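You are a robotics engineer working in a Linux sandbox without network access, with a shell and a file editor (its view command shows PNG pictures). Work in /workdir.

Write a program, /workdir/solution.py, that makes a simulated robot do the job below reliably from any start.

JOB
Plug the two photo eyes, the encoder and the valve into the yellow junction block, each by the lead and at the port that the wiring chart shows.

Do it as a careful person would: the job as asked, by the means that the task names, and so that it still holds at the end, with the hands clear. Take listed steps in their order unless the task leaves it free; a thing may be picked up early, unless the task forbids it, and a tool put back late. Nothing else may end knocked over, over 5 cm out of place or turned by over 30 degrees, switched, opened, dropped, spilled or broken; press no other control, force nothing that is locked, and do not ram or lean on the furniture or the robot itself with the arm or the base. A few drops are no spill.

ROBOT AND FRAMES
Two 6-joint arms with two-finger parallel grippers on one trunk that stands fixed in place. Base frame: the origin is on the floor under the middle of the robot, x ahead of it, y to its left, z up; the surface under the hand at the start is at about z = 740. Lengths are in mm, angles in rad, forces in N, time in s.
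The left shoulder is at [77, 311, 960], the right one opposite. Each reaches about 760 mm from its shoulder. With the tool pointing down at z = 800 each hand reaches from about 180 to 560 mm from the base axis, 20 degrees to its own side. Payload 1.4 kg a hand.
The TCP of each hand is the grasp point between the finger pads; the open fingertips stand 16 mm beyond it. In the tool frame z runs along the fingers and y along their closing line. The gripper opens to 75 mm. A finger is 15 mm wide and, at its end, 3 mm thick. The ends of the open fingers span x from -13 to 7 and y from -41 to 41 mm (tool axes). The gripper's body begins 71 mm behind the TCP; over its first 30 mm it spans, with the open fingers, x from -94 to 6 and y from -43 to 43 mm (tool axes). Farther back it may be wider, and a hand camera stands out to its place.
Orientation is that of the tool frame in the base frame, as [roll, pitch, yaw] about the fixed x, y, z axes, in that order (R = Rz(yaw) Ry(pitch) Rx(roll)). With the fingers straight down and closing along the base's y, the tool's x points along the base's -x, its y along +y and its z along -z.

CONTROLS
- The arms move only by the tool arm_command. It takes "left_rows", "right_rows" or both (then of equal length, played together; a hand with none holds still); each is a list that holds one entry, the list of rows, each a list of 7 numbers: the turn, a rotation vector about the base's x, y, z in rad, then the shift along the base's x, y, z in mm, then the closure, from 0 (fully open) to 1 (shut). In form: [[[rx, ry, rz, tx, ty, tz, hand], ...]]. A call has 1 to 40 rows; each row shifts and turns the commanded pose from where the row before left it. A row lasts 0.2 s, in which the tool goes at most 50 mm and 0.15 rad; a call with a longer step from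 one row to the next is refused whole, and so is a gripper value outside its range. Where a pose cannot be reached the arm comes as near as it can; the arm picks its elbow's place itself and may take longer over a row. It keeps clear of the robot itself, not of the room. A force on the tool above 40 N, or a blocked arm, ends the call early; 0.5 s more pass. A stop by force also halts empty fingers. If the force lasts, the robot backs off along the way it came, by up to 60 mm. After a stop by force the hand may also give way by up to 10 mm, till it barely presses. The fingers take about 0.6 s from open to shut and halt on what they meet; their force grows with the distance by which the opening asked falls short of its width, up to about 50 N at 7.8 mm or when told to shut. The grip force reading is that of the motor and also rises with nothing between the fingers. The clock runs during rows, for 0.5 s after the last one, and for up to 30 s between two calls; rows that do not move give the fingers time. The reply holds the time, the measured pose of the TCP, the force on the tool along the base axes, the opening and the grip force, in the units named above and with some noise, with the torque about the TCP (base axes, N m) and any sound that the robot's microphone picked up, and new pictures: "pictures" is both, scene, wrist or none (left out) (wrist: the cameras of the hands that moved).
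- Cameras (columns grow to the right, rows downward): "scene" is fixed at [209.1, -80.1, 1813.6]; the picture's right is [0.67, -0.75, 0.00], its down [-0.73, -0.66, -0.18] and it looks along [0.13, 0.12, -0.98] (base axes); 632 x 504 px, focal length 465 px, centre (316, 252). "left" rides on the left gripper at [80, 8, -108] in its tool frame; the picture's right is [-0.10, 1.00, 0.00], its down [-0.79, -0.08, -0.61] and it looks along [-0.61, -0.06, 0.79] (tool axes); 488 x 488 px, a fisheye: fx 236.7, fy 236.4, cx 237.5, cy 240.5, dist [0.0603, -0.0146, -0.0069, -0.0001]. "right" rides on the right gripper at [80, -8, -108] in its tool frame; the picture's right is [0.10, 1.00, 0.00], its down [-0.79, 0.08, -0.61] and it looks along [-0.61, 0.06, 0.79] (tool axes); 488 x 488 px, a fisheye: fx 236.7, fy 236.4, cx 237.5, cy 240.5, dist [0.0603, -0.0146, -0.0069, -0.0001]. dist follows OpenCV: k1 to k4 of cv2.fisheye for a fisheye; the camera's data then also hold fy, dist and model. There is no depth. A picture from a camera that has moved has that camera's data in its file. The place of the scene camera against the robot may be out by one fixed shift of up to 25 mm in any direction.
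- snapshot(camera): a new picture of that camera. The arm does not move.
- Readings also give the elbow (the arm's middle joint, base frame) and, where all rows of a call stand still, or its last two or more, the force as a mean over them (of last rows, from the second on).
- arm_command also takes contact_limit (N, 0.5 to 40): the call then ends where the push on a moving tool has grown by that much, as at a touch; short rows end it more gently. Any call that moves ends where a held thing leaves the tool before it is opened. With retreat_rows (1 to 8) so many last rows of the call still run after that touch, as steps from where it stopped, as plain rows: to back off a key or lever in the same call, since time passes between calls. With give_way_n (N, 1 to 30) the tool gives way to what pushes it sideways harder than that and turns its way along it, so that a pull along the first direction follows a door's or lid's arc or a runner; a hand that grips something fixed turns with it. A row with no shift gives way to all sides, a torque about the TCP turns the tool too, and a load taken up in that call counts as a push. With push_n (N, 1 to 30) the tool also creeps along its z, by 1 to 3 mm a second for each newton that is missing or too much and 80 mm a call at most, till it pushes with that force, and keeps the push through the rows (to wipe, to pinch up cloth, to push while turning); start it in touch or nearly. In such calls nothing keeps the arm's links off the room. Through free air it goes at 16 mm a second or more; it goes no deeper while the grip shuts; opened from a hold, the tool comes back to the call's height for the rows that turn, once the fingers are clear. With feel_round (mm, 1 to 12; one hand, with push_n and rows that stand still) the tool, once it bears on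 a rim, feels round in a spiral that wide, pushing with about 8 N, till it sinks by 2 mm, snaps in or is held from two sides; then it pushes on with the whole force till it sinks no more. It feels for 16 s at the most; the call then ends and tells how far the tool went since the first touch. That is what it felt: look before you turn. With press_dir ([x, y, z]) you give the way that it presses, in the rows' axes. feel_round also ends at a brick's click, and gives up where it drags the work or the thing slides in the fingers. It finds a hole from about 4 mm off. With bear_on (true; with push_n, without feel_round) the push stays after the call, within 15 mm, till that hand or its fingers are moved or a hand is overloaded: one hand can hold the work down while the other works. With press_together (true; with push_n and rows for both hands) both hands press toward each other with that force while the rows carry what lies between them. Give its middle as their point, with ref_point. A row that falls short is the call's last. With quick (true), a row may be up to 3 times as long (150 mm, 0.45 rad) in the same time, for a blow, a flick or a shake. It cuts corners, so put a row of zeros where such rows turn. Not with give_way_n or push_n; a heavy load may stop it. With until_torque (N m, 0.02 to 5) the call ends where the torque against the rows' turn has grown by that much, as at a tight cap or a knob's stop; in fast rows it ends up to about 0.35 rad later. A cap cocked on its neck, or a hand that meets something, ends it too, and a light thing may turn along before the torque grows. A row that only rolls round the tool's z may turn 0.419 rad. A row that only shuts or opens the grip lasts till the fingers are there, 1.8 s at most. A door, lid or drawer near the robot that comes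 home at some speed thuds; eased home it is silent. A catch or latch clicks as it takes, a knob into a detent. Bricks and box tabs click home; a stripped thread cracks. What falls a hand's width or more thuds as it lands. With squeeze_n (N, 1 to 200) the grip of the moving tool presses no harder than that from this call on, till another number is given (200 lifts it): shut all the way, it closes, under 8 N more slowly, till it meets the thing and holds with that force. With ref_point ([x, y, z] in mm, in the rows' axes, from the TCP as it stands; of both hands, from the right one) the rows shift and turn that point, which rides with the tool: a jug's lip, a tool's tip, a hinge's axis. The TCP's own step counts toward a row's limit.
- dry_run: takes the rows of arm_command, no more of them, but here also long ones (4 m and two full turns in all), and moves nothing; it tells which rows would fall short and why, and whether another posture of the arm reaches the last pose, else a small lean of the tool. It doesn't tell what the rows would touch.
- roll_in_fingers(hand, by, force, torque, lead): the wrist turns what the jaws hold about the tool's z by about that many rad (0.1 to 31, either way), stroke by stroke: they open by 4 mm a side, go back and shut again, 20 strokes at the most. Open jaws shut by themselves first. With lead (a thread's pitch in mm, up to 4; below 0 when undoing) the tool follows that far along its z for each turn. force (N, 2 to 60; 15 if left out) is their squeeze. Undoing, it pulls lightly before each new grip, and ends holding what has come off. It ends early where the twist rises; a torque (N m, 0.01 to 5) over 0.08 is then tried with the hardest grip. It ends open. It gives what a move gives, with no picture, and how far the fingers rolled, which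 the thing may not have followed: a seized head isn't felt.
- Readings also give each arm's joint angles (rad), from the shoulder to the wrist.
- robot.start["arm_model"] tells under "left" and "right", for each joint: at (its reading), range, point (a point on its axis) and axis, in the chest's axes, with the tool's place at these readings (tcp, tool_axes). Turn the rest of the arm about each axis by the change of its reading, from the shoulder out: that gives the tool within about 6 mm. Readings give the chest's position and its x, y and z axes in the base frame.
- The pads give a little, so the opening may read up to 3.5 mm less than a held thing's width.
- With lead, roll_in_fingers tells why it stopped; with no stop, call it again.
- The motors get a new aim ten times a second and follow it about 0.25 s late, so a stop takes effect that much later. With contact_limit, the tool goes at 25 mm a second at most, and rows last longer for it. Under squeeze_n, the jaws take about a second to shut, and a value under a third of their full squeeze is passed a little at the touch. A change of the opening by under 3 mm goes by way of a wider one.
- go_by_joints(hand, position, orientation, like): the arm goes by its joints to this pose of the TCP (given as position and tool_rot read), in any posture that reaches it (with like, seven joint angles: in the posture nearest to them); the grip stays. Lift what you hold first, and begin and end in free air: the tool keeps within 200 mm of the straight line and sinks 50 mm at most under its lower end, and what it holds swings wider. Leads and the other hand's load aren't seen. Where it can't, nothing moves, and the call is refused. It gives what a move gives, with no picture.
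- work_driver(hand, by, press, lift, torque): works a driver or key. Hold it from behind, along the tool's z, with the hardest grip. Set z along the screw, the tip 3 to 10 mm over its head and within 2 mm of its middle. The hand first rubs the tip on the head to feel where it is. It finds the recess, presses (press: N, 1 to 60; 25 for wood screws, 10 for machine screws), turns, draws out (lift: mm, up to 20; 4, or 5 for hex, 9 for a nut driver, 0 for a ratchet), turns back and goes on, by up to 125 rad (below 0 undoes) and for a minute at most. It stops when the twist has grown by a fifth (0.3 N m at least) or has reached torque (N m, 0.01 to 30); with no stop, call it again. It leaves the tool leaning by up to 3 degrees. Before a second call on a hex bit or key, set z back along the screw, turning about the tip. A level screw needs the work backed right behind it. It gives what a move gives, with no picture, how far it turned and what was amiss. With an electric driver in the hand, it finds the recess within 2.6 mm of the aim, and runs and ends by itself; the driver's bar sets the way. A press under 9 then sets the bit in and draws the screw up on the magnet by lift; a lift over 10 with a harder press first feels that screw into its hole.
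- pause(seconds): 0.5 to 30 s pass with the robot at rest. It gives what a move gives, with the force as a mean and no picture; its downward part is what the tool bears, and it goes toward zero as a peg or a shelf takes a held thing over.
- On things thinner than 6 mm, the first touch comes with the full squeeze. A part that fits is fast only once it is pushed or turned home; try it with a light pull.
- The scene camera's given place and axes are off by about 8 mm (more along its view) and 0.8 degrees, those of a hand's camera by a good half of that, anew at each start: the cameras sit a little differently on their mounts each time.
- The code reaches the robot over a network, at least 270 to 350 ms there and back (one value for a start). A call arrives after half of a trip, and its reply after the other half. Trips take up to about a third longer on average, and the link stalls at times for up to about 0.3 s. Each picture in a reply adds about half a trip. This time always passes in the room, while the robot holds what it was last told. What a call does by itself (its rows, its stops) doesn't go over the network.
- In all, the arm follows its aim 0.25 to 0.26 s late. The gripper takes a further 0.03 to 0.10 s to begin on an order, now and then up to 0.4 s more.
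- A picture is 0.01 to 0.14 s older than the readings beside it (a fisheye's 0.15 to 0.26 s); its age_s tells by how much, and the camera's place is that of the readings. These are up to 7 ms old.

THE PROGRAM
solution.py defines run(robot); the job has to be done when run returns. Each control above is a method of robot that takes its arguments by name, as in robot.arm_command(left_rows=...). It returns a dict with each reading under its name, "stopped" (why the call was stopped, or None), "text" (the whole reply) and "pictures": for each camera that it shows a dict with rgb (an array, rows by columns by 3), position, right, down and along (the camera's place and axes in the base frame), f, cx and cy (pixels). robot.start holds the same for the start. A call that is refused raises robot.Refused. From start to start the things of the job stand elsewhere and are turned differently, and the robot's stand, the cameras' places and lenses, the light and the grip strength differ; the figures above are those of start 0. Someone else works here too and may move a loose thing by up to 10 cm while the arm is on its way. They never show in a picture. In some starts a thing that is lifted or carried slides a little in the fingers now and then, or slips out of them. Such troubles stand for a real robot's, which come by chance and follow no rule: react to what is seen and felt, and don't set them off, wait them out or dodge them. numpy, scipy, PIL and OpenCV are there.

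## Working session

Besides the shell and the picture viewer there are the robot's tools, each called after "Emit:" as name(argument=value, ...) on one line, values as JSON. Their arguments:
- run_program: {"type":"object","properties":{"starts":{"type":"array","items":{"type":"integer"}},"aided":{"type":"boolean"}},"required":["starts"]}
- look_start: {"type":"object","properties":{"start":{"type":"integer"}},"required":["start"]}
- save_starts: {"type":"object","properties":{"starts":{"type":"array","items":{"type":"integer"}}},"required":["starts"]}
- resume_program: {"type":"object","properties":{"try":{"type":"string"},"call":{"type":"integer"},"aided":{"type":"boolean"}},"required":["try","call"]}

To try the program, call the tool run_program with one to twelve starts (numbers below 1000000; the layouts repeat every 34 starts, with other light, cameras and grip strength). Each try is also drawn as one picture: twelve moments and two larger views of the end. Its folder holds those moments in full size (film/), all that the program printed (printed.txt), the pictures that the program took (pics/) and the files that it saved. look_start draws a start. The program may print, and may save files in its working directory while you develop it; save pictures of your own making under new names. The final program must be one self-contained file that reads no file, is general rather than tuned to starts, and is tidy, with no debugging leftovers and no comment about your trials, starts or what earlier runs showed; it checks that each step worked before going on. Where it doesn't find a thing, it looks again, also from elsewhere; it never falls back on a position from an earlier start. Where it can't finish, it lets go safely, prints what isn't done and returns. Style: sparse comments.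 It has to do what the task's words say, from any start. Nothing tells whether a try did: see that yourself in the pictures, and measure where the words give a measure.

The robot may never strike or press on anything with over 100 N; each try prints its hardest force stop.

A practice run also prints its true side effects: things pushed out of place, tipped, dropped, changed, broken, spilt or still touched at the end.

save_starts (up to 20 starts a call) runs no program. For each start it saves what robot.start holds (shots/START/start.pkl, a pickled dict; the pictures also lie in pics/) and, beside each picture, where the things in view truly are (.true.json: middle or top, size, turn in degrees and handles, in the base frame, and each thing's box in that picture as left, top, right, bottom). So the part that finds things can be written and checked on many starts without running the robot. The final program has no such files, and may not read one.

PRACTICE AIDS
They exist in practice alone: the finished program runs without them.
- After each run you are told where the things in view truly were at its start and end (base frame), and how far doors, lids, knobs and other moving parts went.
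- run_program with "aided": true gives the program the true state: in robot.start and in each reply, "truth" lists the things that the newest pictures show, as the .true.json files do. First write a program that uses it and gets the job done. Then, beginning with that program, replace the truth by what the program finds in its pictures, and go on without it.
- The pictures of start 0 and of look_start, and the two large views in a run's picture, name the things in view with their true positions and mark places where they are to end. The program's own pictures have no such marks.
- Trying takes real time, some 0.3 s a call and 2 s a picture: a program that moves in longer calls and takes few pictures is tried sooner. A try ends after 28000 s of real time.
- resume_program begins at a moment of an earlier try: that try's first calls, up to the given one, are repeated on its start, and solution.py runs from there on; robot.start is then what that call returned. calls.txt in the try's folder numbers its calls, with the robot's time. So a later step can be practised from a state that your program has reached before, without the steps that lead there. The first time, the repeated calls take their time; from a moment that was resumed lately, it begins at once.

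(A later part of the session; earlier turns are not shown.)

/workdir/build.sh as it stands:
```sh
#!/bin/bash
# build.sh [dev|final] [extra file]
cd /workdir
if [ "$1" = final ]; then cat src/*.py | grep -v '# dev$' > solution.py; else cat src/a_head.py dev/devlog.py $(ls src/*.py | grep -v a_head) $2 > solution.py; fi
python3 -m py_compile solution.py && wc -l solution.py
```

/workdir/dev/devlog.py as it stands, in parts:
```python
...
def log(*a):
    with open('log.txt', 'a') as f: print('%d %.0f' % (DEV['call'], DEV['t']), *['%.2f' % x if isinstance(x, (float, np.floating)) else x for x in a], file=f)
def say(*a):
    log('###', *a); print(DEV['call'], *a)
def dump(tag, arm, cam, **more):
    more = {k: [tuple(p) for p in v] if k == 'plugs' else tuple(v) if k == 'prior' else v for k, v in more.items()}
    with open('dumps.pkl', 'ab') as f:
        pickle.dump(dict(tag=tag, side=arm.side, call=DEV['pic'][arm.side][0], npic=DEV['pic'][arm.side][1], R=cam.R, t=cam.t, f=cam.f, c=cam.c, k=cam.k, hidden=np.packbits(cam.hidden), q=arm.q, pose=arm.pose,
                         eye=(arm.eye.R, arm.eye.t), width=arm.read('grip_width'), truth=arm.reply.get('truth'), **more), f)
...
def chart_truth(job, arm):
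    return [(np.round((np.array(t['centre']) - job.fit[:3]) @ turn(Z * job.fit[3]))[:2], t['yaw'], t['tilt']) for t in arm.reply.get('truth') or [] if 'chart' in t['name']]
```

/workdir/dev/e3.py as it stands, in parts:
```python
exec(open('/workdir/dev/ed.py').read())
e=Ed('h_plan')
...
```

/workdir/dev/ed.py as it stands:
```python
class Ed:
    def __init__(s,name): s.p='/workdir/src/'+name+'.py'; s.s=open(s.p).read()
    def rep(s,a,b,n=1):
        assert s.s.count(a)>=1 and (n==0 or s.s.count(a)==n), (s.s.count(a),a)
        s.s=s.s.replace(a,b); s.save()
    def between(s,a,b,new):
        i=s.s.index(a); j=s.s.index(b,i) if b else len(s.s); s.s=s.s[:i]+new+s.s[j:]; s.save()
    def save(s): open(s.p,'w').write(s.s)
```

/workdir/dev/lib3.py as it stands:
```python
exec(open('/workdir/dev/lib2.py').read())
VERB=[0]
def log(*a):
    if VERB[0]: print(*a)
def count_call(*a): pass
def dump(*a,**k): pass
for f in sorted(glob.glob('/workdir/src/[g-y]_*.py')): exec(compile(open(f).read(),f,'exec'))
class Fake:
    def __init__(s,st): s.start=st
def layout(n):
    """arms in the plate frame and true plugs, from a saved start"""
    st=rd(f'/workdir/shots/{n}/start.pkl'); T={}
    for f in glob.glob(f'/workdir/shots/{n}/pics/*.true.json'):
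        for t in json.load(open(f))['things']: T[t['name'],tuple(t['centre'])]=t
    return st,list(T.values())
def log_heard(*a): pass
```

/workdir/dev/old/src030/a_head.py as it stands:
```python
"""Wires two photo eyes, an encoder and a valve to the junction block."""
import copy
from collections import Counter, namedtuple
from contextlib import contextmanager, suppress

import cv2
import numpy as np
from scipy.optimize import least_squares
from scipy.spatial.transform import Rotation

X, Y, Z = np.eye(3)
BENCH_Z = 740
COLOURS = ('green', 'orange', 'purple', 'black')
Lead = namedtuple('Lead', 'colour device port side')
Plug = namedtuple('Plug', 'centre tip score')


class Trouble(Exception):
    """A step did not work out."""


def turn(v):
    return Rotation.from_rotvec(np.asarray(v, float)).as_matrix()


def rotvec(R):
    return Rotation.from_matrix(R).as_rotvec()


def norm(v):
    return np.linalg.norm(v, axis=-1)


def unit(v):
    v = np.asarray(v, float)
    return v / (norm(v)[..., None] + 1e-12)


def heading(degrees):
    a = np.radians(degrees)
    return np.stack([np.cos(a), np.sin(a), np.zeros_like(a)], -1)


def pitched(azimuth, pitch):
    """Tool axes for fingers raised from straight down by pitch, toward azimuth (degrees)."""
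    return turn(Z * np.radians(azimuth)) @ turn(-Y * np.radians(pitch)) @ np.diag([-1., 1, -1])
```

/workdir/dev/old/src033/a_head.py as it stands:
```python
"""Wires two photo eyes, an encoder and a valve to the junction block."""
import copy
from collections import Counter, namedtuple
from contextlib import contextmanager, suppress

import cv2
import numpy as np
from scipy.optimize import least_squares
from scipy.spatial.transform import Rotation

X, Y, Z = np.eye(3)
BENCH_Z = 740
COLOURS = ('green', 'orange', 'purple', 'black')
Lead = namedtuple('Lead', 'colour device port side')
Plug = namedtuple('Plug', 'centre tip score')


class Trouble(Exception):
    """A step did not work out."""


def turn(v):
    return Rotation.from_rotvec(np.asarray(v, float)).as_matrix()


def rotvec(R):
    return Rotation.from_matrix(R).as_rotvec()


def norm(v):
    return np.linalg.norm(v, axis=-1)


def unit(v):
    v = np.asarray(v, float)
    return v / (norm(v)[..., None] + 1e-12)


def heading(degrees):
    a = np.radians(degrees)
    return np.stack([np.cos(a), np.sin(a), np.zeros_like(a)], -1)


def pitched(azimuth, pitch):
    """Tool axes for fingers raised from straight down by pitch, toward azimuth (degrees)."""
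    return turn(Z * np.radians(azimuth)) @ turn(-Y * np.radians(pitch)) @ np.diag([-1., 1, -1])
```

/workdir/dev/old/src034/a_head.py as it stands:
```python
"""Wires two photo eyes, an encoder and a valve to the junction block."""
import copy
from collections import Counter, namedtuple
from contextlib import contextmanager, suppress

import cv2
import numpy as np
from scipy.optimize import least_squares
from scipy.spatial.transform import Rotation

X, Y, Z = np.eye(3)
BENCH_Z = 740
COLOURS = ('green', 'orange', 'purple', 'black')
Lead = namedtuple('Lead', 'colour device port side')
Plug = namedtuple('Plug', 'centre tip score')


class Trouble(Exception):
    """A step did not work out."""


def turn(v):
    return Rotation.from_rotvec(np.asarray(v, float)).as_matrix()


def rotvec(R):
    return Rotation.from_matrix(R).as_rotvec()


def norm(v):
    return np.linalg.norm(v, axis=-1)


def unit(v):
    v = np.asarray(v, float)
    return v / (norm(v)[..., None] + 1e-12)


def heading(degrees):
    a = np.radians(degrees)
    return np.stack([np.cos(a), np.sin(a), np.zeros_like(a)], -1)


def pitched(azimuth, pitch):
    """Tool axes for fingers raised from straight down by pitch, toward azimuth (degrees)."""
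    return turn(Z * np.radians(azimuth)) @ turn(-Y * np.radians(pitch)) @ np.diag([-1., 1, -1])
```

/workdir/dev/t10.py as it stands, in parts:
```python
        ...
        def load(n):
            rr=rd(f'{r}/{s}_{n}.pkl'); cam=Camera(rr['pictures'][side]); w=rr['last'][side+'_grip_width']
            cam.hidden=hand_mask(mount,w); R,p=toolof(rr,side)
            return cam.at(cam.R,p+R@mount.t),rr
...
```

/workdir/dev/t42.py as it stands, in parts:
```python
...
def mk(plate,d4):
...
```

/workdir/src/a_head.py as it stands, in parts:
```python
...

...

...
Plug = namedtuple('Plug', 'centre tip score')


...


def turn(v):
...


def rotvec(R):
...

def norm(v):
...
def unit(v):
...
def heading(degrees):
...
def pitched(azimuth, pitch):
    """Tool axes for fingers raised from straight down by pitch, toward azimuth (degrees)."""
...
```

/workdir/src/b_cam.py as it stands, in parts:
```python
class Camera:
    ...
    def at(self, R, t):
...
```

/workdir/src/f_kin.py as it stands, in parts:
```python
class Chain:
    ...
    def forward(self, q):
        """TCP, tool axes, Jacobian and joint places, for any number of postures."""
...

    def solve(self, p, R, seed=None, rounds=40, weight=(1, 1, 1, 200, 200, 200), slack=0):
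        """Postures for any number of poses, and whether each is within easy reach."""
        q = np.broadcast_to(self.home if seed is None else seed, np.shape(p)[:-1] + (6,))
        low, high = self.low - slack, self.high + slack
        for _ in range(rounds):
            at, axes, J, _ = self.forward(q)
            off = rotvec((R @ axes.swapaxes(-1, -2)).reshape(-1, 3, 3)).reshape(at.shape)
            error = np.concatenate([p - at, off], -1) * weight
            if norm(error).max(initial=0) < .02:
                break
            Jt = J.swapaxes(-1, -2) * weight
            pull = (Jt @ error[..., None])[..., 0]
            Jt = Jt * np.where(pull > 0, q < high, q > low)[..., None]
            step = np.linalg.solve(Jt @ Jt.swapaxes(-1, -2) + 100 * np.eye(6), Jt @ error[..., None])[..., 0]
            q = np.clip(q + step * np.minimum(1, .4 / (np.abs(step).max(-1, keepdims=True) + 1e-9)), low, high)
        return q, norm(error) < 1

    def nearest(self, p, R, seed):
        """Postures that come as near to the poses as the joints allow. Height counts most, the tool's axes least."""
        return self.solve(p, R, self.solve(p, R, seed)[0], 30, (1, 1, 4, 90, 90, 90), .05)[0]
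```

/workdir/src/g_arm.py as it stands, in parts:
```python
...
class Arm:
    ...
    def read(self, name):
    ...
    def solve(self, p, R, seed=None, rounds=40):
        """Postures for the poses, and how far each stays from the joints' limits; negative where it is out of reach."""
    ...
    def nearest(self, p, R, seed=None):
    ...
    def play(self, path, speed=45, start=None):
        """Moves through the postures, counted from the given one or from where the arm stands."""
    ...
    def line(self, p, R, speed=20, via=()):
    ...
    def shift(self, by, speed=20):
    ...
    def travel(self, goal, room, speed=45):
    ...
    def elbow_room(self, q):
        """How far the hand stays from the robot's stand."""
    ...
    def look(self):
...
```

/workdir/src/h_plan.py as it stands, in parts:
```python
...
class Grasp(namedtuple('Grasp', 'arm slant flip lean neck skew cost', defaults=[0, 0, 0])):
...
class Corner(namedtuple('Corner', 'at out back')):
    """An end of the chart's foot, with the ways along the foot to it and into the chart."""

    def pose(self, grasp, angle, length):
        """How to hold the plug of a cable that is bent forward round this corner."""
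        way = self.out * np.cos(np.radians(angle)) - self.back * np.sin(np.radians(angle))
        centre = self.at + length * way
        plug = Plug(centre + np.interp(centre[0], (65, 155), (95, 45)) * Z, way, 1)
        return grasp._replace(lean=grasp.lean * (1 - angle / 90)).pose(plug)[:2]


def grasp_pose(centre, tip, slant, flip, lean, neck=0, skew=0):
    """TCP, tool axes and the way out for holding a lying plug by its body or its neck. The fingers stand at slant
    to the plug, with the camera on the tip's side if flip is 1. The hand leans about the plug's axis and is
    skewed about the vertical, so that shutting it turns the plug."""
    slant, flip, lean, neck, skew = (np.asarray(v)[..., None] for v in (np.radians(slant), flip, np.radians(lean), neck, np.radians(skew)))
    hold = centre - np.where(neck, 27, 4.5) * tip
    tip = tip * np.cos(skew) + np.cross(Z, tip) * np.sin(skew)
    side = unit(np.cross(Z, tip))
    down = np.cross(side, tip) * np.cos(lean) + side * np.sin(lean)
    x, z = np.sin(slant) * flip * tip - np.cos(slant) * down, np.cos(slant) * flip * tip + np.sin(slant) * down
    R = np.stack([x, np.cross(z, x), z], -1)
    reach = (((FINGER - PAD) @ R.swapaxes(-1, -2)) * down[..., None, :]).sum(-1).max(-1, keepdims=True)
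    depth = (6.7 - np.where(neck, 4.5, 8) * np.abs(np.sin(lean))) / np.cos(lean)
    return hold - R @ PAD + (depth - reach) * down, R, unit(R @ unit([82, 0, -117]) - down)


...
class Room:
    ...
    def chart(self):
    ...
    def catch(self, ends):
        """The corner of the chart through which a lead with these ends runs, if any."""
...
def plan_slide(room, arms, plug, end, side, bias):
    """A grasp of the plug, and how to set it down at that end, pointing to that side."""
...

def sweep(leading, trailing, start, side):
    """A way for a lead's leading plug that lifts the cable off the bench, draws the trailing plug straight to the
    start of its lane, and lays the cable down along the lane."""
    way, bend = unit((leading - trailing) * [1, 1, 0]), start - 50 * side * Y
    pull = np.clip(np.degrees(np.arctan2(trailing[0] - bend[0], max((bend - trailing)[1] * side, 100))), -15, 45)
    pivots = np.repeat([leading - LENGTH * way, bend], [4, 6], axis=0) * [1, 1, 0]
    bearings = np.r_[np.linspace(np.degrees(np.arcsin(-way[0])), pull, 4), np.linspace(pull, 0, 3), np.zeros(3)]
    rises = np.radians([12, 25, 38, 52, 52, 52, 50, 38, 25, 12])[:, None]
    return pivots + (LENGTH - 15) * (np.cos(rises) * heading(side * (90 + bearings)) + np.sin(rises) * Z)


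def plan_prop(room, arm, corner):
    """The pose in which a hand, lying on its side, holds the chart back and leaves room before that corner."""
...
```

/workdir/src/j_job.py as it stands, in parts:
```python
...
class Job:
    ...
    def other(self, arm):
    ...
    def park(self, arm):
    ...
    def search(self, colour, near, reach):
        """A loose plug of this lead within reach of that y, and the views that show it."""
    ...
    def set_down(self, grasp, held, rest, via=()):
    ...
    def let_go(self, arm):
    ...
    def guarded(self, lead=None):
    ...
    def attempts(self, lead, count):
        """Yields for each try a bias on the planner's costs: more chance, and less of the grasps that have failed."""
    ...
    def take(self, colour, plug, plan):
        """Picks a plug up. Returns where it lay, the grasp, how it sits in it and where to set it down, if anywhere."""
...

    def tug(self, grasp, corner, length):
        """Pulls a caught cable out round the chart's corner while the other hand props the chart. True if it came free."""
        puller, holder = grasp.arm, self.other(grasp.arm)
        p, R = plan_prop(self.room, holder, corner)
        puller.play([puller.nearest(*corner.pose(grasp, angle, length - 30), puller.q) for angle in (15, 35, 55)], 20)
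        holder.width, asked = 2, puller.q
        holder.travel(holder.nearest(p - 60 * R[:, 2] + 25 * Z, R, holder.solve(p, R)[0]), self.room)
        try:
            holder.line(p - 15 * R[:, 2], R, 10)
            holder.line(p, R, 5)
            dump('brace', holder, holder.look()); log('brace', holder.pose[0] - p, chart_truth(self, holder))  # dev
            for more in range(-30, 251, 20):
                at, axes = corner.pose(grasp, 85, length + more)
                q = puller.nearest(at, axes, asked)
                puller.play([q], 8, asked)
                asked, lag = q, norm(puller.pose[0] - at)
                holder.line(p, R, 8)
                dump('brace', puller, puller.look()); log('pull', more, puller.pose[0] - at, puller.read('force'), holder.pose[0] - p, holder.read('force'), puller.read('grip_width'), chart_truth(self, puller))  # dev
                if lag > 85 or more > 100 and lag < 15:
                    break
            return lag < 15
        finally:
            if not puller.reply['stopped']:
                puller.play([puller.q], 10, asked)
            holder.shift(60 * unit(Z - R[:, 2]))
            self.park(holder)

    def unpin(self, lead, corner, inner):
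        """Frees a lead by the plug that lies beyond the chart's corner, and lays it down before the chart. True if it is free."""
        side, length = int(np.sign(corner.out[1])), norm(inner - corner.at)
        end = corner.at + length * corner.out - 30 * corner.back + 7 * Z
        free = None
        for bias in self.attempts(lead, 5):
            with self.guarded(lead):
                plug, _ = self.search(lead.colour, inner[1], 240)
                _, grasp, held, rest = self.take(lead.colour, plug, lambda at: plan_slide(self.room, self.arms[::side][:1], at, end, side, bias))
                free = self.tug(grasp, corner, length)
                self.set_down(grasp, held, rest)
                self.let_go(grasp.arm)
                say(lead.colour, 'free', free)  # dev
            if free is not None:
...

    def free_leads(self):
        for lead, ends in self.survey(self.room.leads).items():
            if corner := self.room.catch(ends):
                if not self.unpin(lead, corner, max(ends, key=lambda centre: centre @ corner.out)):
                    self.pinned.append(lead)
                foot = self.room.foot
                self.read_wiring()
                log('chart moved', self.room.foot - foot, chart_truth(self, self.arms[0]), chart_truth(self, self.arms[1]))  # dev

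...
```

View /workdir/runs/036_start12/film.png

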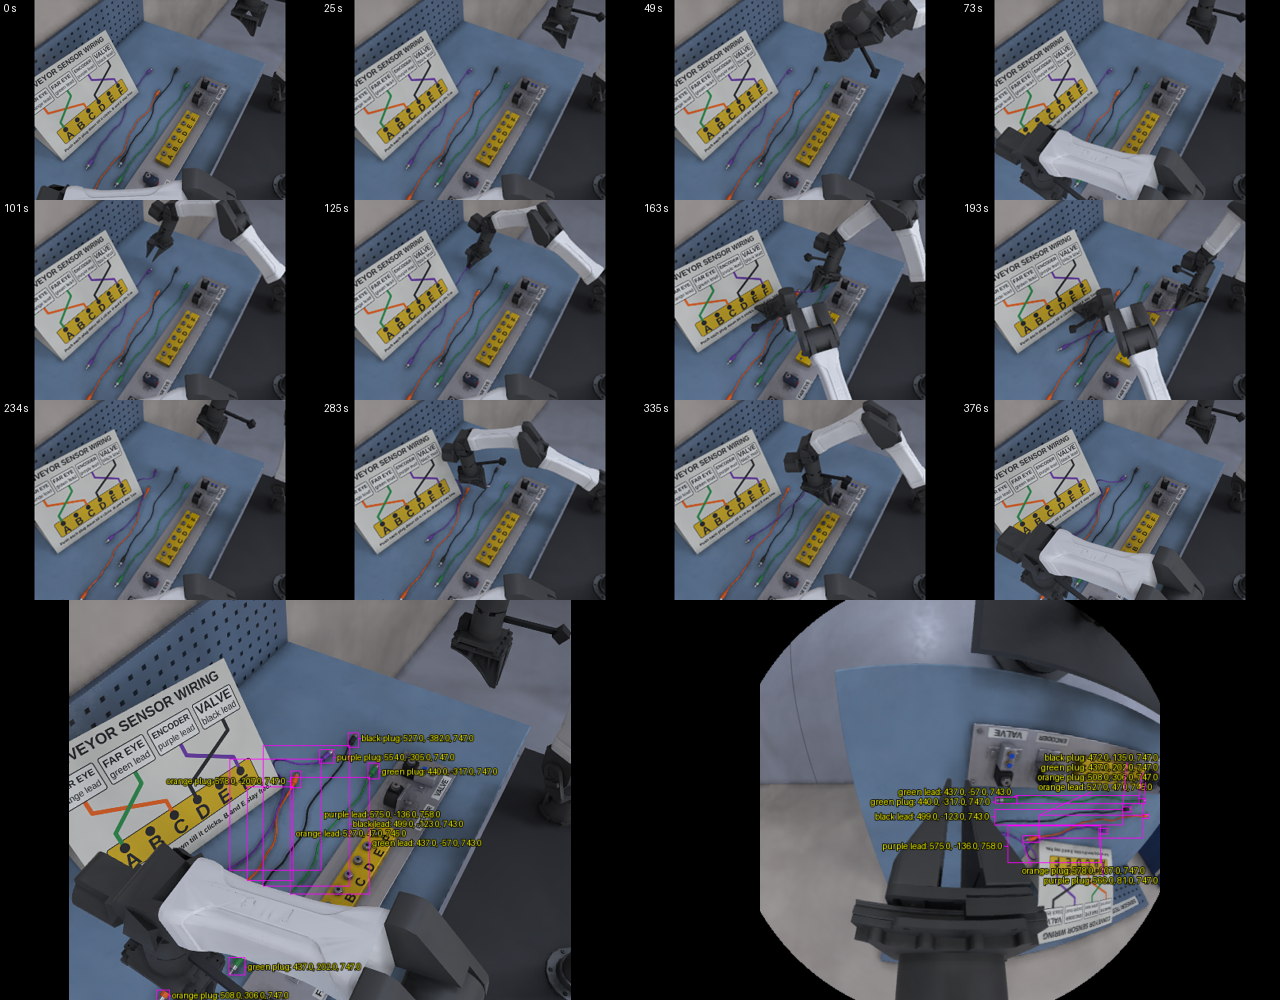

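```bash
cd /workdir; for s in 23 57 26 60; do echo == $s; grep -E -A1 'moved' runs/036_start$s/log.txt | tr '\n' ' ' | cut -c1-250; echo; grep -E 'plan|prop|brace|pull|###|!!|text|tail|down|shut' runs/036_start$s/log.txt | cut -c1-190; done
```

```text
== 23
86 198 chart moved [[ 25.81   4.68   0.  ]  [-11.47  -1.     0.  ]] [] [(array([405., -35.]), -78.0, 0)] 

28 90 plan 59.51 left [102.     1.   -50.     1.     0.    66.74] [233.57 286.42  95.   -20.  ]
39 113  down [0.72 4.48 1.52] 2.38 [-3.7, 1.0, 1.9]
41 116  shut [0.98 0.96 2.61] -1.04 [ 0.01 -0.21  0.26] 6.10 [-2.7, -0.4, 5.2]
45 122 prop 145 30 75 175.00
50 138 brace [0.15 0.52 1.75] [(array([401., -50.]), -83.0, 0)]
53 146 pull -30 [-19.63   5.78  15.11] [2.6, -0.4, -0.9] [ 0.39 -0.35  1.34] [1.8, 0.4, 1.0] 6.20 [(array([401., -50.]), -83.0, 0)]
56 150 pull -10 [-13.74   5.34  15.82] [0.5, 0.9, -1.0] [0.27 1.46 1.75] [-4.7, -2.2, 1.9] 5.90 [(array([405., -41.]), -78.0, 0)]
59 154 pull 10 [ 0.46  3.02 11.18] [3.8, 0.6, -1.8] [-0.98  2.56  1.54] [-1.9, 1.4, 1.5] 5.90 [(array([403., -35.]), -78.0, 0)]
62 158 pull 30 [16.44  0.42 -2.67] [5.4, 0.2, -3.1] [-0.71  2.25  1.14] [-8.2, 0.6, 3.2] 6.30 [(array([402., -35.]), -77.0, 0)]
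65 161 pull 50 [33.97 -3.69 -0.05] [9.9, 1.0, -5.6] [-0.41  2.24  1.54] [-11.7, -1.9, 6.1] 6.30 [(array([403., -35.]), -78.0, 0)]
68 165 pull 70 [34.78 -1.16 -0.24] [11.6, -0.7, -5.6] [0.61 2.41 5.22] [-9.9, 0.3, 4.1] 6.30 [(array([404., -35.]), -78.0, 1)]
71 168 pull 90 [41.07 -3.71  0.92] [12.4, 0.2, -7.0] [0.96 2.13 5.52] [-19.3, -3.3, 8.0] 6.30 [(array([404., -36.]), -78.0, 1)]
74 172 pull 110 [-1.65  2.78 -0.9 ] [1.2, -0.3, 0.1] [ 1.23 -4.64 -3.92] [-3.8, 0.3, 3.5] 6.30 [(array([405., -35.]), -78.0, 0)]
83 191 ### purple free True
86 198 ### True []
== 57
87 207 chart moved [[ 25.03   8.84   0.  ]  [-14.61   2.57   0.  ]] [] [(array([404., -34.]), -78.0, 0)] 

30 96 plan 59.70 left [102.    1.  -50.    1.    0.   66.6] [233.99 286.96  95.   -20.  ]
40 119  down [ 0.7   5.06 -0.69] 4.22 [-3.5, 0.4, 3.7]
42 123  shut [1.63 2.52 1.92] 0.51 [-0.28  0.25  0.03] 6.20 [-1.7, 0.4, 4.8]
46 128 prop 145 30 75 175.00
51 144 brace [ 1.58 -0.5   1.85] [(array([402., -49.]), -82.0, 0)]
54 153 pull -30 [-15.68   4.46  22.64] [3.5, 0.7, -0.6] [0.15 0.93 1.04] [1.2, 0.5, 0.3] 6.10 [(array([401., -49.]), -82.0, 0)]
57 157 pull -10 [-8.59  3.47 24.97] [-0.8, 0.4, -1.2] [ 0.67 -0.21  1.85] [3.5, 2.4, -1.0] 6.10 [(array([404., -40.]), -78.0, 0)]
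60 161 pull 10 [ 5.89  2.   19.42] [1.1, 0.9, -2.4] [-0.39  1.56  0.76] [-4.7, -1.2, 3.2] 6.10 [(array([403., -37.]), -78.0, 0)]
63 164 pull 30 [20.26 -2.08  6.05] [2.0, 0.8, -3.5] [-0.8   1.75  0.46] [-9.1, -2.3, 4.2] 6.10 [(array([402., -36.]), -77.0, 0)]
66 168 pull 50 [32.04 -2.16  0.79] [9.6, -0.6, -4.6] [-1.19  3.37  0.63] [-14.9, -2.2, 5.7] 6.10 [(array([401., -32.]), -77.0, 0)]
69 172 pull 70 [31.2  -1.37 -0.02] [10.7, -0.2, -4.2] [-0.04  3.9   4.21] [-8.7, 0.4, 2.9] 6.00 [(array([402., -33.]), -77.0, 1)]
72 176 pull 90 [35.75 -3.07  1.  ] [12.1, -0.1, -5.2] [-0.63  3.    2.13] [-13.3, -1.6, 4.9] 6.00 [(array([402., -33.]), -77.0, 1)]
75 179 pull 110 [-0.65  0.04 -0.24] [0.2, -0.7, -0.7] [ 2.51 -8.07 -3.41] [-1.6, 0.7, 1.7] 6.00 [(array([404., -34.]), -78.0, 0)]
84 199 ### purple free True
87 207 ### True []
== 26
101 224 chart moved [[-36.13   4.51   0.  ]  [ 61.5  -16.1    0.  ]] [] [(array([382.,  11.]), -108.0, 0)] 

29 90 plan 56.02 right [88.   1.  45.   1.   0.  59.9] [ 216.03 -315.73  -85.     20.  ]
40 116  down [ 0.33 -3.9   0.7 ] 2.27 [-6.5, 0.0, 3.1]
42 120  shut [ 0.6  -1.59  2.29] -0.48 [ 0.27  0.06 -0.4 ] 6.40 [-1.2, 0.1, 4.8]
46 125 prop 145 20 70 165.00
51 140 brace [ 1.46 -0.29  4.29] [(array([374.,  30.]), -101.0, 0)]
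54 149 pull -30 [-19.18  -5.15  30.16] [0.4, 0.3, -0.6] [ 1.98 -0.73  4.05] [-5.4, 3.2, 3.7] 6.40 [(array([377.,  26.]), -104.0, 0)]
57 156 pull -10 [-48.21 -14.77 -57.36] [9.7, 1.9, 19.6] [-0.61 -2.27  2.32] [-9.6, 2.5, 5.8] 6.20 [(array([378.,  12.]), -110.0, 0)]
60 162 pull 10 [-15.07  -5.24   2.  ] [10.1, 1.1, -4.8] [-1.4  -3.2   3.05] [-8.5, -0.5, 4.9] 6.10 [(array([377.,   9.]), -110.0, 0)]
63 166 pull 30 [ 6.34 -2.38  2.1 ] [8.4, 0.1, -5.9] [-0.53 -2.89  1.75] [-17.3, 2.1, 9.0] 6.10 [(array([378.,   9.]), -110.0, 0)]
66 169 pull 50 [26.61  1.52 -0.89] [10.5, 0.7, -5.5] [ 0.78 -2.81  1.92] [-15.8, -1.2, 8.2] 6.00 [(array([378.,   8.]), -110.0, 0)]
69 173 pull 70 [43.6   4.21 -0.44] [6.7, -1.4, -5.9] [ 0.32 -2.14  1.8 ] [-13.0, -2.3, 8.0] 6.00 [(array([378.,   8.]), -110.0, 0)]
72 177 pull 90 [52.68  6.55 -3.35] [9.1, -0.3, -6.7] [ 0.28 -1.72  1.35] [-19.5, 1.8, 10.1] 6.00 [(array([378.,   8.]), -110.0, 0)]
75 180 pull 110 [61.43  6.93 -4.79] [12.7, -0.8, -7.7] [ 0.2  -0.67  1.13] [-23.2, 1.0, 12.0] 6.00 [(array([377.,   9.]), -110.0, 0)]
78 184 pull 130 [62.25  5.82 -5.01] [15.4, 1.0, -8.1] [ 0.34 -0.1   1.15] [-19.0, -1.6, 10.9] 6.00 [(array([377.,   9.]), -110.0, 0)]
81 188 pull 150 [59.37  5.75 -3.82] [13.6, 0.0, -5.8] [ 0.31 -0.58  1.09] [-17.0, -1.2, 10.3] 5.70 [(array([377.,   9.]), -110.0, 0)]
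84 192 pull 170 [70.75  9.4  -2.6 ] [16.9, -0.1, -8.2] [-0.02  0.38  0.86] [-20.4, -1.4, 12.1] 5.70 [(array([377.,   9.]), -110.0, 0)]
87 196 pull 190 [68.85  9.55 -2.61] [17.0, -0.3, -7.2] [0.08 0.24 0.21] [-27.4, 2.7, 13.4] 5.70 [(array([377.,   9.]), -110.0, 0)]
90 199 pull 210 [-1.07 -0.62  2.38] [1.2, 0.2, -0.4] [  1.8   11.23 -10.39] [-4.3, 0.9, 4.4] 5.70 [(array([382.,  11.]), -108.0, 0)]
99 219 ### purple free True
101 224 ### True []
== 60
99 216 chart moved [[-30.25   4.03   0.  ]  [ 60.52 -14.56   0.  ]] [] [(array([384.,  11.]), -108.0, 0)] 

30 90 plan 55.92 right [88.   1.  45.   1.   0.  59.9] [ 215.46 -315.44  -85.     20.  ]
41 114  down [ 1.21 -4.4  -0.37] 3.41 [-7.2, -0.7, 4.9]
43 117  shut [-0.66 -1.23  0.73] 0.34 [ 0.43  0.01 -0.35] 5.80 [-2.1, -0.2, 5.1]
47 123 prop 145 20 70 165.00
52 138 brace [ 1.4  -1.24  6.15] [(array([376.,  26.]), -102.0, 0)]
55 147 pull -30 [-20.52  -7.    24.72] [-0.4, -0.4, -0.9] [ 1.11 -1.25  4.08] [-3.4, 1.3, 3.7] 5.80 [(array([378.,  22.]), -104.0, 0)]
58 154 pull -10 [-44.34 -15.71 -60.99] [10.7, 0.3, 21.5] [-0.53 -3.7   3.27] [-4.7, -2.1, 3.7] 5.50 [(array([379.,   9.]), -109.0, 0)]
61 159 pull 10 [-13.74  -8.35  -3.87] [13.4, 2.0, -5.9] [-0.32 -3.5   2.53] [-13.8, -0.4, 7.1] 5.50 [(array([378.,   7.]), -109.0, 0)]
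64 163 pull 30 [ 5.34 -4.89 -0.94] [9.2, 0.2, -4.2] [ 0.35 -3.02  2.28] [-15.9, 1.0, 8.8] 5.50 [(array([379.,   6.]), -109.0, 0)]
67 167 pull 50 [22.74 -1.63 -3.9 ] [6.6, -0.8, -5.0] [ 0.56 -2.51  2.69] [-8.7, -4.8, 6.7] 5.50 [(array([379.,   6.]), -109.0, 0)]
70 170 pull 70 [34.91  0.58 -7.06] [7.6, -0.3, -4.3] [ 0.56 -2.05  1.06] [-14.4, -2.1, 9.1] 5.50 [(array([379.,   6.]), -109.0, 0)]
73 174 pull 90 [44.06  2.23 -8.64] [10.0, -1.2, -3.6] [-0.38 -1.57  1.07] [-15.5, -1.9, 10.0] 5.50 [(array([378.,   7.]), -109.0, 0)]
76 178 pull 110 [52.6   3.41 -9.76] [9.5, -0.8, -5.4] [ 0.03 -0.62  1.17] [-17.5, -1.1, 11.6] 5.40 [(array([378.,   7.]), -110.0, 0)]
79 181 pull 130 [57.5   3.73 -9.95] [13.2, -0.7, -5.9] [ 0.02 -0.19  1.07] [-17.0, -1.3, 10.6] 5.40 [(array([378.,   7.]), -110.0, 0)]
82 185 pull 150 [57.94  4.01 -8.87] [14.4, 0.4, -5.7] [ 0.45 -0.93  0.83] [-22.4, 2.2, 13.0] 5.40 [(array([379.,   7.]), -109.0, 0)]
85 188 pull 170 [64.    5.18 -8.67] [14.5, 0.0, -5.1] [ 0.55 -0.34  0.34] [-23.3, 0.0, 14.1] 5.40 [(array([378.,   7.]), -109.0, 0)]
88 192 pull 190 [-0.75 -3.34 -3.49] [2.3, 0.3, -0.1] [  0.89  14.54 -13.79] [-1.6, -2.0, 2.8] 5.40 [(array([384.,  11.]), -108.0, 0)]
97 211 ### purple free True
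99 216 ### True []
```

```bash
cd /workdir; python3 - <<'EOF'
import cv2,numpy as np
ims=[cv2.imread(f'runs/036_start{s}/film.png')[600:1000,60:580] for s in (23,57,26,60)]
cv2.imwrite('view/a.png',np.vstack([np.hstack(ims[:2]),np.hstack(ims[2:])]))
EOF
```

```text
(no output)
```

View /workdir/view/a.png

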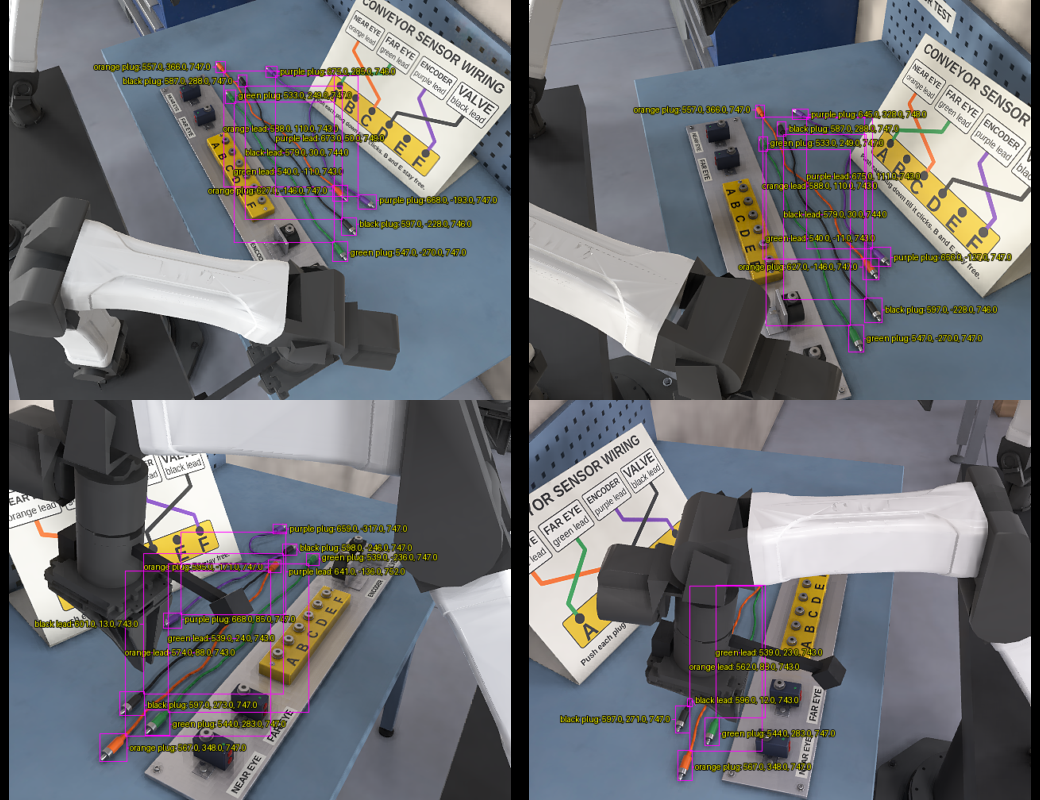

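```bash
cd /workdir; cat > dev/t78.py <<'EOF'
exec(open('/workdir/dev/t42.py').read().split("if sys.argv")[0])
C={12:((343,-52),(261,-126),(320,290),(290,-259),(15,0)),23:((441,0),(279,153),(324,-264),(337,282),(-50,1)),26:((440,0),(256,-163),(297,254),(304,-314),(45,1))}
def pose(corner,grasp,share,length):
    aim=unit(np.array([0,np.clip(corner.at[1],-125,125),0])-corner.at)
    way=unit(corner.out*np.cos(share*np.pi/2)+aim*np.sin(share*np.pi/2))
    centre=corner.at+length*way
    return grasp._replace(lean=grasp.lean*(1-share)).pose(Plug(centre+np.interp(centre[0],(100,160),(68,45))*Z,way,1))[:2]
for n,(plate,a,b,P,(lean,neck)) in C.items():
    a,b,P=(np.r_[v,0.] for v in (a,b,P)); out=unit(a-b); side=int(np.sign(out[1])); corner=Corner(a,out,np.cross(out,Z)*side); L=norm(P-a)
    for d4 in (-4,0,4.8):
        arms,o=mk(plate,d4); arm=arms[::side][0]
        for slant in (88,102,115):
            g=Grasp(arm,slant,1,lean,neck); q=arm.solve(*g.pose(Plug(P+7*Z,Y*side,1))[:2])[0]; row=[]
            for share,more in [(.2,-30),(.4,-30),(.65,-30),(1,-30),(1,-10),(1,30),(1,90),(1,170),(1,230)]:
                p,R=pose(corner,g,share,L+more); m=arm.solve(p,R,q)[1]; q=arm.nearest(p,R,q); at,ax=arm.true.forward(q)[:2]
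                row.append('%4.2f/%2.0f/%2.0f'%(m,norm(at-p),np.degrees(norm(rotvec(ax@R.T)))))
            print(n,'%4.1f'%d4,slant,' '.join(row),'body %.0f'%arm.elbow_room(q))
print(np.array([arm.chain.low,arm.chain.high]).round(2))
EOF
OMP_NUM_THREADS=1 python3 dev/t78.py
```

```text
12 -4.0 88 0.19/ 0/ 0 0.13/ 0/ 0 0.07/ 0/ 0 0.00/ 0/ 0 0.14/ 0/ 0 0.28/ 0/ 0 0.45/ 0/ 0 0.61/ 0/ 0 0.64/ 0/ 0 body 66
12 -4.0 102 0.35/ 0/ 0 0.37/ 0/ 0 0.37/ 0/ 0 0.35/ 0/ 0 0.42/ 0/ 0 0.53/ 0/ 0 0.68/ 0/ 0 0.64/ 0/ 0 0.44/ 0/ 0 body 41
12 -4.0 115 0.44/ 0/ 0 0.51/ 0/ 0 0.55/ 0/ 0 0.54/ 0/ 0 0.59/ 0/ 0 0.68/ 0/ 0 0.72/ 0/ 0 0.43/ 0/ 0 0.27/ 0/ 0 body 13
12  0.0 88 0.27/ 0/ 0 0.23/ 0/ 0 0.18/ 0/ 0 0.14/ 0/ 0 0.24/ 0/ 0 0.39/ 0/ 0 0.55/ 0/ 0 0.70/ 0/ 0 0.64/ 0/ 0 body 59
12  0.0 102 0.41/ 0/ 0 0.43/ 0/ 0 0.43/ 0/ 0 0.41/ 0/ 0 0.47/ 0/ 0 0.57/ 0/ 0 0.72/ 0/ 0 0.64/ 0/ 0 0.44/ 0/ 0 body 37
12  0.0 115 0.50/ 0/ 0 0.56/ 0/ 0 0.60/ 0/ 0 0.58/ 0/ 0 0.63/ 0/ 0 0.72/ 0/ 0 0.72/ 0/ 0 0.43/ 0/ 0 0.27/ 0/ 0 body 11
12  4.8 88 0.27/ 0/ 0 0.23/ 0/ 0 0.18/ 0/ 0 0.14/ 0/ 0 0.24/ 0/ 0 0.39/ 0/ 0 0.55/ 0/ 0 0.70/ 0/ 0 0.57/ 0/ 0 body 55
12  4.8 102 0.41/ 0/ 0 0.43/ 0/ 0 0.43/ 0/ 0 0.41/ 0/ 0 0.47/ 0/ 0 0.57/ 0/ 0 0.72/ 0/ 0 0.58/ 0/ 0 0.39/ 0/ 0 body 36
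12  4.8 115 0.50/ 0/ 0 0.56/ 0/ 0 0.60/ 0/ 0 0.58/ 0/ 0 0.63/ 0/ 0 0.72/ 0/ 0 0.65/ 0/ 0 0.38/ 0/ 0 0.23/ 0/ 0 body 13
23 -4.0 88 -1.00/ 5/ 2 -1.00/33/11 -1.00/38/22 -1.00/41/26 -1.00/38/23 -1.00/126/ 8 -1.00/20/ 3 0.25/ 0/ 0 0.42/ 0/ 0 body 147
23 -4.0 102 0.21/ 0/ 0 -1.00/ 4/ 2 -1.00/34/ 9 -1.00/36/14 -1.00/34/10 -1.00/10/ 4 0.21/ 0/ 0 0.49/ 0/ 0 0.63/ 0/ 0 body 109
23 -4.0 115 0.34/ 0/ 0 0.23/ 0/ 0 -1.00/ 0/ 0 -1.00/10/ 4 -1.00/ 1/ 1 0.20/ 0/ 0 0.43/ 0/ 0 0.63/ 0/ 0 0.75/ 0/ 0 body 78
23  0.0 88 0.03/ 0/ 0 -1.00/26/ 8 -1.00/30/20 -1.00/32/23 -1.00/30/20 -1.00/127/13 -1.00/ 3/ 2 0.36/ 0/ 0 0.52/ 0/ 0 body 136
23  0.0 102 0.29/ 0/ 0 0.03/ 0/ 0 -1.00/26/ 7 -1.00/28/11 -1.00/26/ 7 -1.00/ 3/ 2 0.28/ 0/ 0 0.53/ 0/ 0 0.67/ 0/ 0 body 101
23  0.0 115 0.40/ 0/ 0 0.31/ 0/ 0 0.13/ 0/ 0 -1.00/ 2/ 1 0.09/ 0/ 0 0.28/ 0/ 0 0.48/ 0/ 0 0.67/ 0/ 0 0.78/ 0/ 0 body 71
23  4.8 88 0.03/ 0/ 0 -1.00/26/ 8 -1.00/30/20 -1.00/32/23 -1.00/30/20 -1.00/26/13 -1.00/ 3/ 2 0.36/ 0/ 0 0.52/ 0/ 0 body 124
23  4.8 102 0.29/ 0/ 0 0.03/ 0/ 0 -1.00/26/ 7 -1.00/28/11 -1.00/27/ 7 -1.00/ 3/ 2 0.28/ 0/ 0 0.53/ 0/ 0 0.67/ 0/ 0 body 92
23  4.8 115 0.40/ 0/ 0 0.31/ 0/ 0 0.13/ 0/ 0 -1.00/ 2/ 1 0.09/ 0/ 0 0.28/ 0/ 0 0.48/ 0/ 0 0.67/ 0/ 0 0.78/ 0/ 0 body 64
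26 -4.0 88 0.11/ 0/ 0 -1.00/15/ 5 -1.00/33/15 -1.00/36/19 -1.00/131/11 -1.00/38/ 4 0.06/ 0/ 0 0.37/ 0/ 0 0.50/ 0/ 0 body 115
26 -4.0 102 0.32/ 0/ 0 0.16/ 0/ 0 -1.00/ 8/ 3 -1.00/24/ 7 -1.00/ 9/ 4 0.10/ 0/ 0 0.37/ 0/ 0 0.58/ 0/ 0 0.70/ 0/ 0 body 77
26 -4.0 115 0.42/ 0/ 0 0.37/ 0/ 0 0.25/ 0/ 0 0.11/ 0/ 0 0.21/ 0/ 0 0.36/ 0/ 0 0.53/ 0/ 0 0.70/ 0/ 0 0.75/ 0/ 0 body 44
26  0.0 88 0.21/ 0/ 0 -1.00/ 8/ 3 -1.00/26/12 -1.00/28/16 -1.00/134/16 -1.00/36/ 5 0.20/ 0/ 0 0.48/ 0/ 0 0.60/ 0/ 0 body 104
26  0.0 102 0.38/ 0/ 0 0.25/ 0/ 0 -1.00/ 0/ 1 -1.00/16/ 4 -1.00/ 2/ 1 0.20/ 0/ 0 0.42/ 0/ 0 0.62/ 0/ 0 0.73/ 0/ 0 body 69
26  0.0 115 0.48/ 0/ 0 0.43/ 0/ 0 0.32/ 0/ 0 0.20/ 0/ 0 0.28/ 0/ 0 0.42/ 0/ 0 0.57/ 0/ 0 0.73/ 0/ 0 0.75/ 0/ 0 body 37
26  4.8 88 0.21/ 0/ 0 -1.00/ 8/ 3 -1.00/26/12 -1.00/28/16 -1.00/71/11 -1.00/36/ 5 0.20/ 0/ 0 0.48/ 0/ 0 0.60/ 0/ 0 body 94
26  4.8 102 0.38/ 0/ 0 0.25/ 0/ 0 -1.00/ 0/ 1 -1.00/16/ 4 -1.00/ 2/ 1 0.20/ 0/ 0 0.42/ 0/ 0 0.62/ 0/ 0 0.73/ 0/ 0 body 61
26  4.8 115 0.48/ 0/ 0 0.43/ 0/ 0 0.32/ 0/ 0 0.20/ 0/ 0 0.28/ 0/ 0 0.42/ 0/ 0 0.57/ 0/ 0 0.73/ 0/ 0 0.70/ 0/ 0 body 31
[[-2.48 -1.44  0.55 -1.44  0.13 -1.96]
 [ 2.92  1.96  2.95  1.42  3.01  1.96]]
```

```bash
cd /workdir; cat > dev/t79.py <<'EOF'
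exec(open('/workdir/dev/t42.py').read().split("if sys.argv")[0])
import time
arms,o=mk((440,0),0); ch=arms[1].body; rng=np.random.default_rng(1); W=np.array((1,1,4,90,90,90))
N=3000
p=np.c_[rng.uniform(0,350,N),rng.uniform(-560,50,N),rng.uniform(5,350,N)]
R=np.array([pitched(rng.uniform(-40,40),rng.uniform(-10,50))@turn(Z*rng.uniform(-2.2,2.2)) for _ in range(N)])
seed=np.array([ch.solve(pp-[200,0,0],RR)[0] for pp,RR in zip(p[:0],R[:0])])
q0,ok0=ch.solve(p-[130,0,0],R); t=time.time(); q1,ok=ch.solve(p,R,q0); print('solve time',time.time()-t,ok.sum(),ok0.sum())
sel=np.flatnonzero(ok0&~ok)[:300]; p,R,q0=p[sel],R[sel],q0[sel]
def res(q,p,R):
    at,ax=ch.forward(q)[:2]; return np.concatenate([p-at,rotvec((R@ax.swapaxes(-1,-2)).reshape(-1,3,3)).reshape(at.shape)],-1)*W
if not os.path.exists('/tmp/ref.npy'):
    np.save('/tmp/ref.npy',[norm(res(least_squares(res,np.clip(s,ch.low,ch.high),bounds=(ch.low-.05,ch.high+.05),args=(a,b)).x,a,b)) for s,a,b in zip(q0,p,R)])
ref=np.load('/tmp/ref.npy'); q=ch.nearest(p,R,q0); e=norm(res(q,p,R))-ref
print(len(sel),'ref',np.percentile(ref,[50,90]).round(1),'excess pct',np.percentile(e,[50,75,90,97,100]).round(1), 'jump',np.percentile(np.abs(q-q0).max(1),[50,90,100]).round(2))
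EOF
rm -f /tmp/ref.npy; OMP_NUM_THREADS=1 python3 dev/t79.py
cat > /tmp/e2.py <<'EOF'
exec(open('dev/ed.py').read())
k=Ed('f_kin')
k.rep('''            Jt = J.swapaxes(-1, -2) * weight
            pull = (Jt @ error[..., None])[..., 0]
            Jt = Jt * np.where(pull > 0, q < high, q > low)[..., None]
            step = np.linalg.solve(Jt @ Jt.swapaxes(-1, -2) + 100 * np.eye(6), Jt @ error[..., None])[..., 0]
''','''            Jt = J.swapaxes(-1, -2) * weight
            step = (Jt @ error[..., None])[..., 0]
            damping = (100 + caution * norm(error))[..., None, None] * np.eye(6)
            for _ in range(2 if caution else 1):
                Jt = Jt * np.where(step > 0, q < high, q > low)[..., None]
                step = np.linalg.solve(Jt @ Jt.swapaxes(-1, -2) + damping, Jt @ error[..., None])[..., 0]
''')
k.rep("200, 200, 200), slack=0):","200, 200, 200), slack=0, caution=0):")
k.rep("30, (1, 1, 4, 90, 90, 90), .05)[0]","30, (1, 1, 4, 90, 90, 90), .05, 150)[0]")
EOF
python3 /tmp/e2.py; OMP_NUM_THREADS=1 python3 dev/t79.py;  OMP_NUM_THREADS=1 python3 dev/t78.py | grep -E '^(23|26)  0.0'
```

```text
solve time 1.8140356540679932 893 1613
300 ref [17.2 36.5] excess pct [ 45.4  58.   66.3  72.6 337.9] jump [0.71 1.04 1.21]
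solve time 1.7729055881500244 893 1613
300 ref [17.2 36.5] excess pct [-0. -0.  0.  0.  0.] jump [0.71 1.04 1.21]
23  0.0 88 0.03/ 0/ 0 -1.00/ 6/10 -1.00/12/21 -1.00/14/24 -1.00/12/21 -1.00/ 8/14 -1.00/ 1/ 2 0.36/ 0/ 0 0.52/ 0/ 0 body 136
23  0.0 102 0.29/ 0/ 0 0.03/ 0/ 0 -1.00/ 5/ 8 -1.00/ 7/12 -1.00/ 5/ 9 -1.00/ 1/ 2 0.28/ 0/ 0 0.53/ 0/ 0 0.67/ 0/ 0 body 101
23  0.0 115 0.40/ 0/ 0 0.31/ 0/ 0 0.13/ 0/ 0 -1.00/ 1/ 1 0.09/ 0/ 0 0.28/ 0/ 0 0.48/ 0/ 0 0.67/ 0/ 0 0.78/ 0/ 0 body 71
26  0.0 88 0.21/ 0/ 0 -1.00/ 2/ 3 -1.00/ 7/13 -1.00/ 9/16 -1.00/ 7/13 -1.00/ 3/ 5 0.20/ 0/ 0 0.48/ 0/ 0 0.60/ 0/ 0 body 104
26  0.0 102 0.38/ 0/ 0 0.25/ 0/ 0 -1.00/ 0/ 1 -1.00/ 3/ 5 -1.00/ 1/ 1 0.20/ 0/ 0 0.42/ 0/ 0 0.62/ 0/ 0 0.73/ 0/ 0 body 69
26  0.0 115 0.48/ 0/ 0 0.43/ 0/ 0 0.32/ 0/ 0 0.20/ 0/ 0 0.28/ 0/ 0 0.42/ 0/ 0 0.57/ 0/ 0 0.73/ 0/ 0 0.75/ 0/ 0 body 37
```

```bash
cd /workdir; cat > /tmp/e3.py <<'EOF'
exec(open('dev/ed.py').read())
h=Ed('h_plan')
h.between("    def pose(self, grasp, angle, length):", "def grasp_pose(", '''    def pose(self, grasp, share, length):
        """How to hold the plug of a cable that is swung round this corner, by a share of the way toward the block."""
        aim = unit(np.clip(self.at[1], -125, 125) * Y - self.at)
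        way = unit(self.out * np.cos(share * np.pi / 2) + aim * np.sin(share * np.pi / 2))
        centre = self.at + length * way
        plug = Plug(centre + np.interp(centre[0], (100, 160), (70, 45)) * Z, way, 1)
        return grasp._replace(lean=grasp.lean * (1 - share)).pose(plug)[:2]


''')
h.rep('''def sweep(''','''def plan_tug(room, arm, plug, end, bias):
    """Like plan_slide, with a grasp that leaves the wrist room to turn the plug toward the robot."""
    return plan_slide(room, [arm], plug, end, arm.sign, lambda grasp: bias(grasp) + 300 * (grasp.flip < 0) + 1.5 * max(102 - grasp.slant, 0))


def sweep(''')
j=Ed('j_job')
j.between("    def tug(self", "    def free_leads(", '''    def tug(self, grasp, corner, length):
        """Pulls a caught cable out round the chart's corner while the other hand props the chart. True if it came free."""
        puller, holder = grasp.arm, self.other(grasp.arm)
        p, R = plan_prop(self.room, holder, corner)
        puller.play([puller.nearest(*corner.pose(grasp, share, length - 30), puller.q) for share in (.2, .4, .6)], 20)
        holder.width, asked = 2, puller.q
        holder.travel(holder.nearest(p - 60 * R[:, 2] + 25 * Z, R, holder.solve(p, R)[0]), self.room)
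        try:
            holder.line(p - 15 * R[:, 2], R, 10)
            holder.line(p, R, 5)
            dump('brace', holder, holder.look()); log('brace', holder.pose[0] - p, chart_truth(self, holder))  # dev
            for more in range(-30, 271, 20):
                q = puller.nearest(*corner.pose(grasp, 1, length + more), asked)
                puller.play([q], 8, asked)
                asked = asked if puller.short else q
                lag = norm(puller.pose[0] - puller.true.forward(asked)[0])
                holder.line(p, R, 8)
                dump('brace', puller, puller.look()); log('pull', more, lag, puller.pose[0], puller.read('force'), holder.pose[0] - p, holder.read('force'), puller.read('grip_width'), chart_truth(self, puller))  # dev
                if more > 100 and lag < 15:
                    return True
                if lag > 95 or norm(puller.read('force')) > 28:
                    break
            return False
        finally:
            if not puller.reply['stopped']:
                puller.play([puller.q], 10, asked)
            holder.shift(60 * unit(Z - R[:, 2]))
            self.park(holder)

    def unpin(self, lead, corner, inner):
        """Frees a lead by the plug that lies beyond the chart's corner, and lays it down before the chart. True if it is free."""
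        arm, length = self.arms[0 if corner.out[1] > 0 else 1], norm(inner - corner.at)
        end = corner.at + [-35, arm.sign * (length + 70), 7]
        free = None
        for bias in self.attempts(lead, 5):
            with self.guarded(lead):
                plug, _ = self.search(lead.colour, inner[1], 240)
                _, grasp, held, rest = self.take(lead.colour, plug, lambda at: plan_tug(self.room, arm, at, end, bias))
                free = self.tug(grasp, corner, length)
                self.set_down(grasp, held, rest)
                self.let_go(arm)
                say(lead.colour, 'free', free)  # dev
            if free is not None:
                break
        return free

''')
EOF
python3 /tmp/e3.py; cat > dev/t80.py <<'EOF'
exec(open('/workdir/dev/t42.py').read().split("if sys.argv")[0])
VERB[0]=1; np.set_printoptions(precision=1,suppress=True)
C={12:((343,-52),(261,-126),(320,290),(290,-259),-95),23:((441,0),(279,153),(324,-264),(337,282),82),26:((440,0),(256,-163),(297,254),(304,-314),-80)}
for n,(plate,a,b,P,hd) in C.items():
    a,b,P=(np.r_[v,0.] for v in (a,b,P)); room.foot=np.array([a,b]); corner=room.catch([P,P-518*np.sign(P[1])*Y-[90,0,0]]); L=norm(P-a)
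    for d4 in (-4,4.8):
        arms,o=mk(plate,d4); arm=arms[0 if corner.out[1]>0 else 1]
        print(n,d4); plan_tug(room,arm,Plug(P+7*Z,heading(float(hd)),1),corner.at+[-35,arm.sign*(L+70),7],lambda g:0); plan_prop(room,arms[arm is arms[0]],corner)
EOF
OMP_NUM_THREADS=1 python3 dev/t80.py | grep -v pins
```

```text
12 -4
plan 23.66185776588692 right [102.    1.   15.    0.    0.   20.9] [ 226.  -332.1  -95.    10. ]
prop 145 15 65 160.0
12 4.8
plan 18.54 right [102.    1.   15.    0.    0.   17.2] [ 226.  -332.1  -95.     0. ]
prop 145 15 65 160.0
23 -4
plan 78.47365913584296 left [102.    1.  -55.    1.    0.   80.7] [244.  364.4  95.  -30. ]
prop 205 30 75 235.0
23 4.8
plan 69.42125056114658 left [102.    1.  -50.    1.    0.   67.7] [244.  364.4  95.  -30. ]
prop 145 35 75 180.0
26 -4
plan 66.86999999999999 right [102.    1.   45.    1.    0.   64.1] [ 221.  -391.4  -95.    30. ]
prop 145 30 70 175.0
26 4.8
plan 54.88315944999284 right [102.    1.   40.    1.    0.   61.6] [ 221.  -391.4  -95.    20. ]
prop 145 20 65 165.0
```

```bash
cd /workdir; ./build.sh dev; mkdir -p dev/old/src037; cp src/* dev/old/src037/
```

```text
1771 solution.py
```

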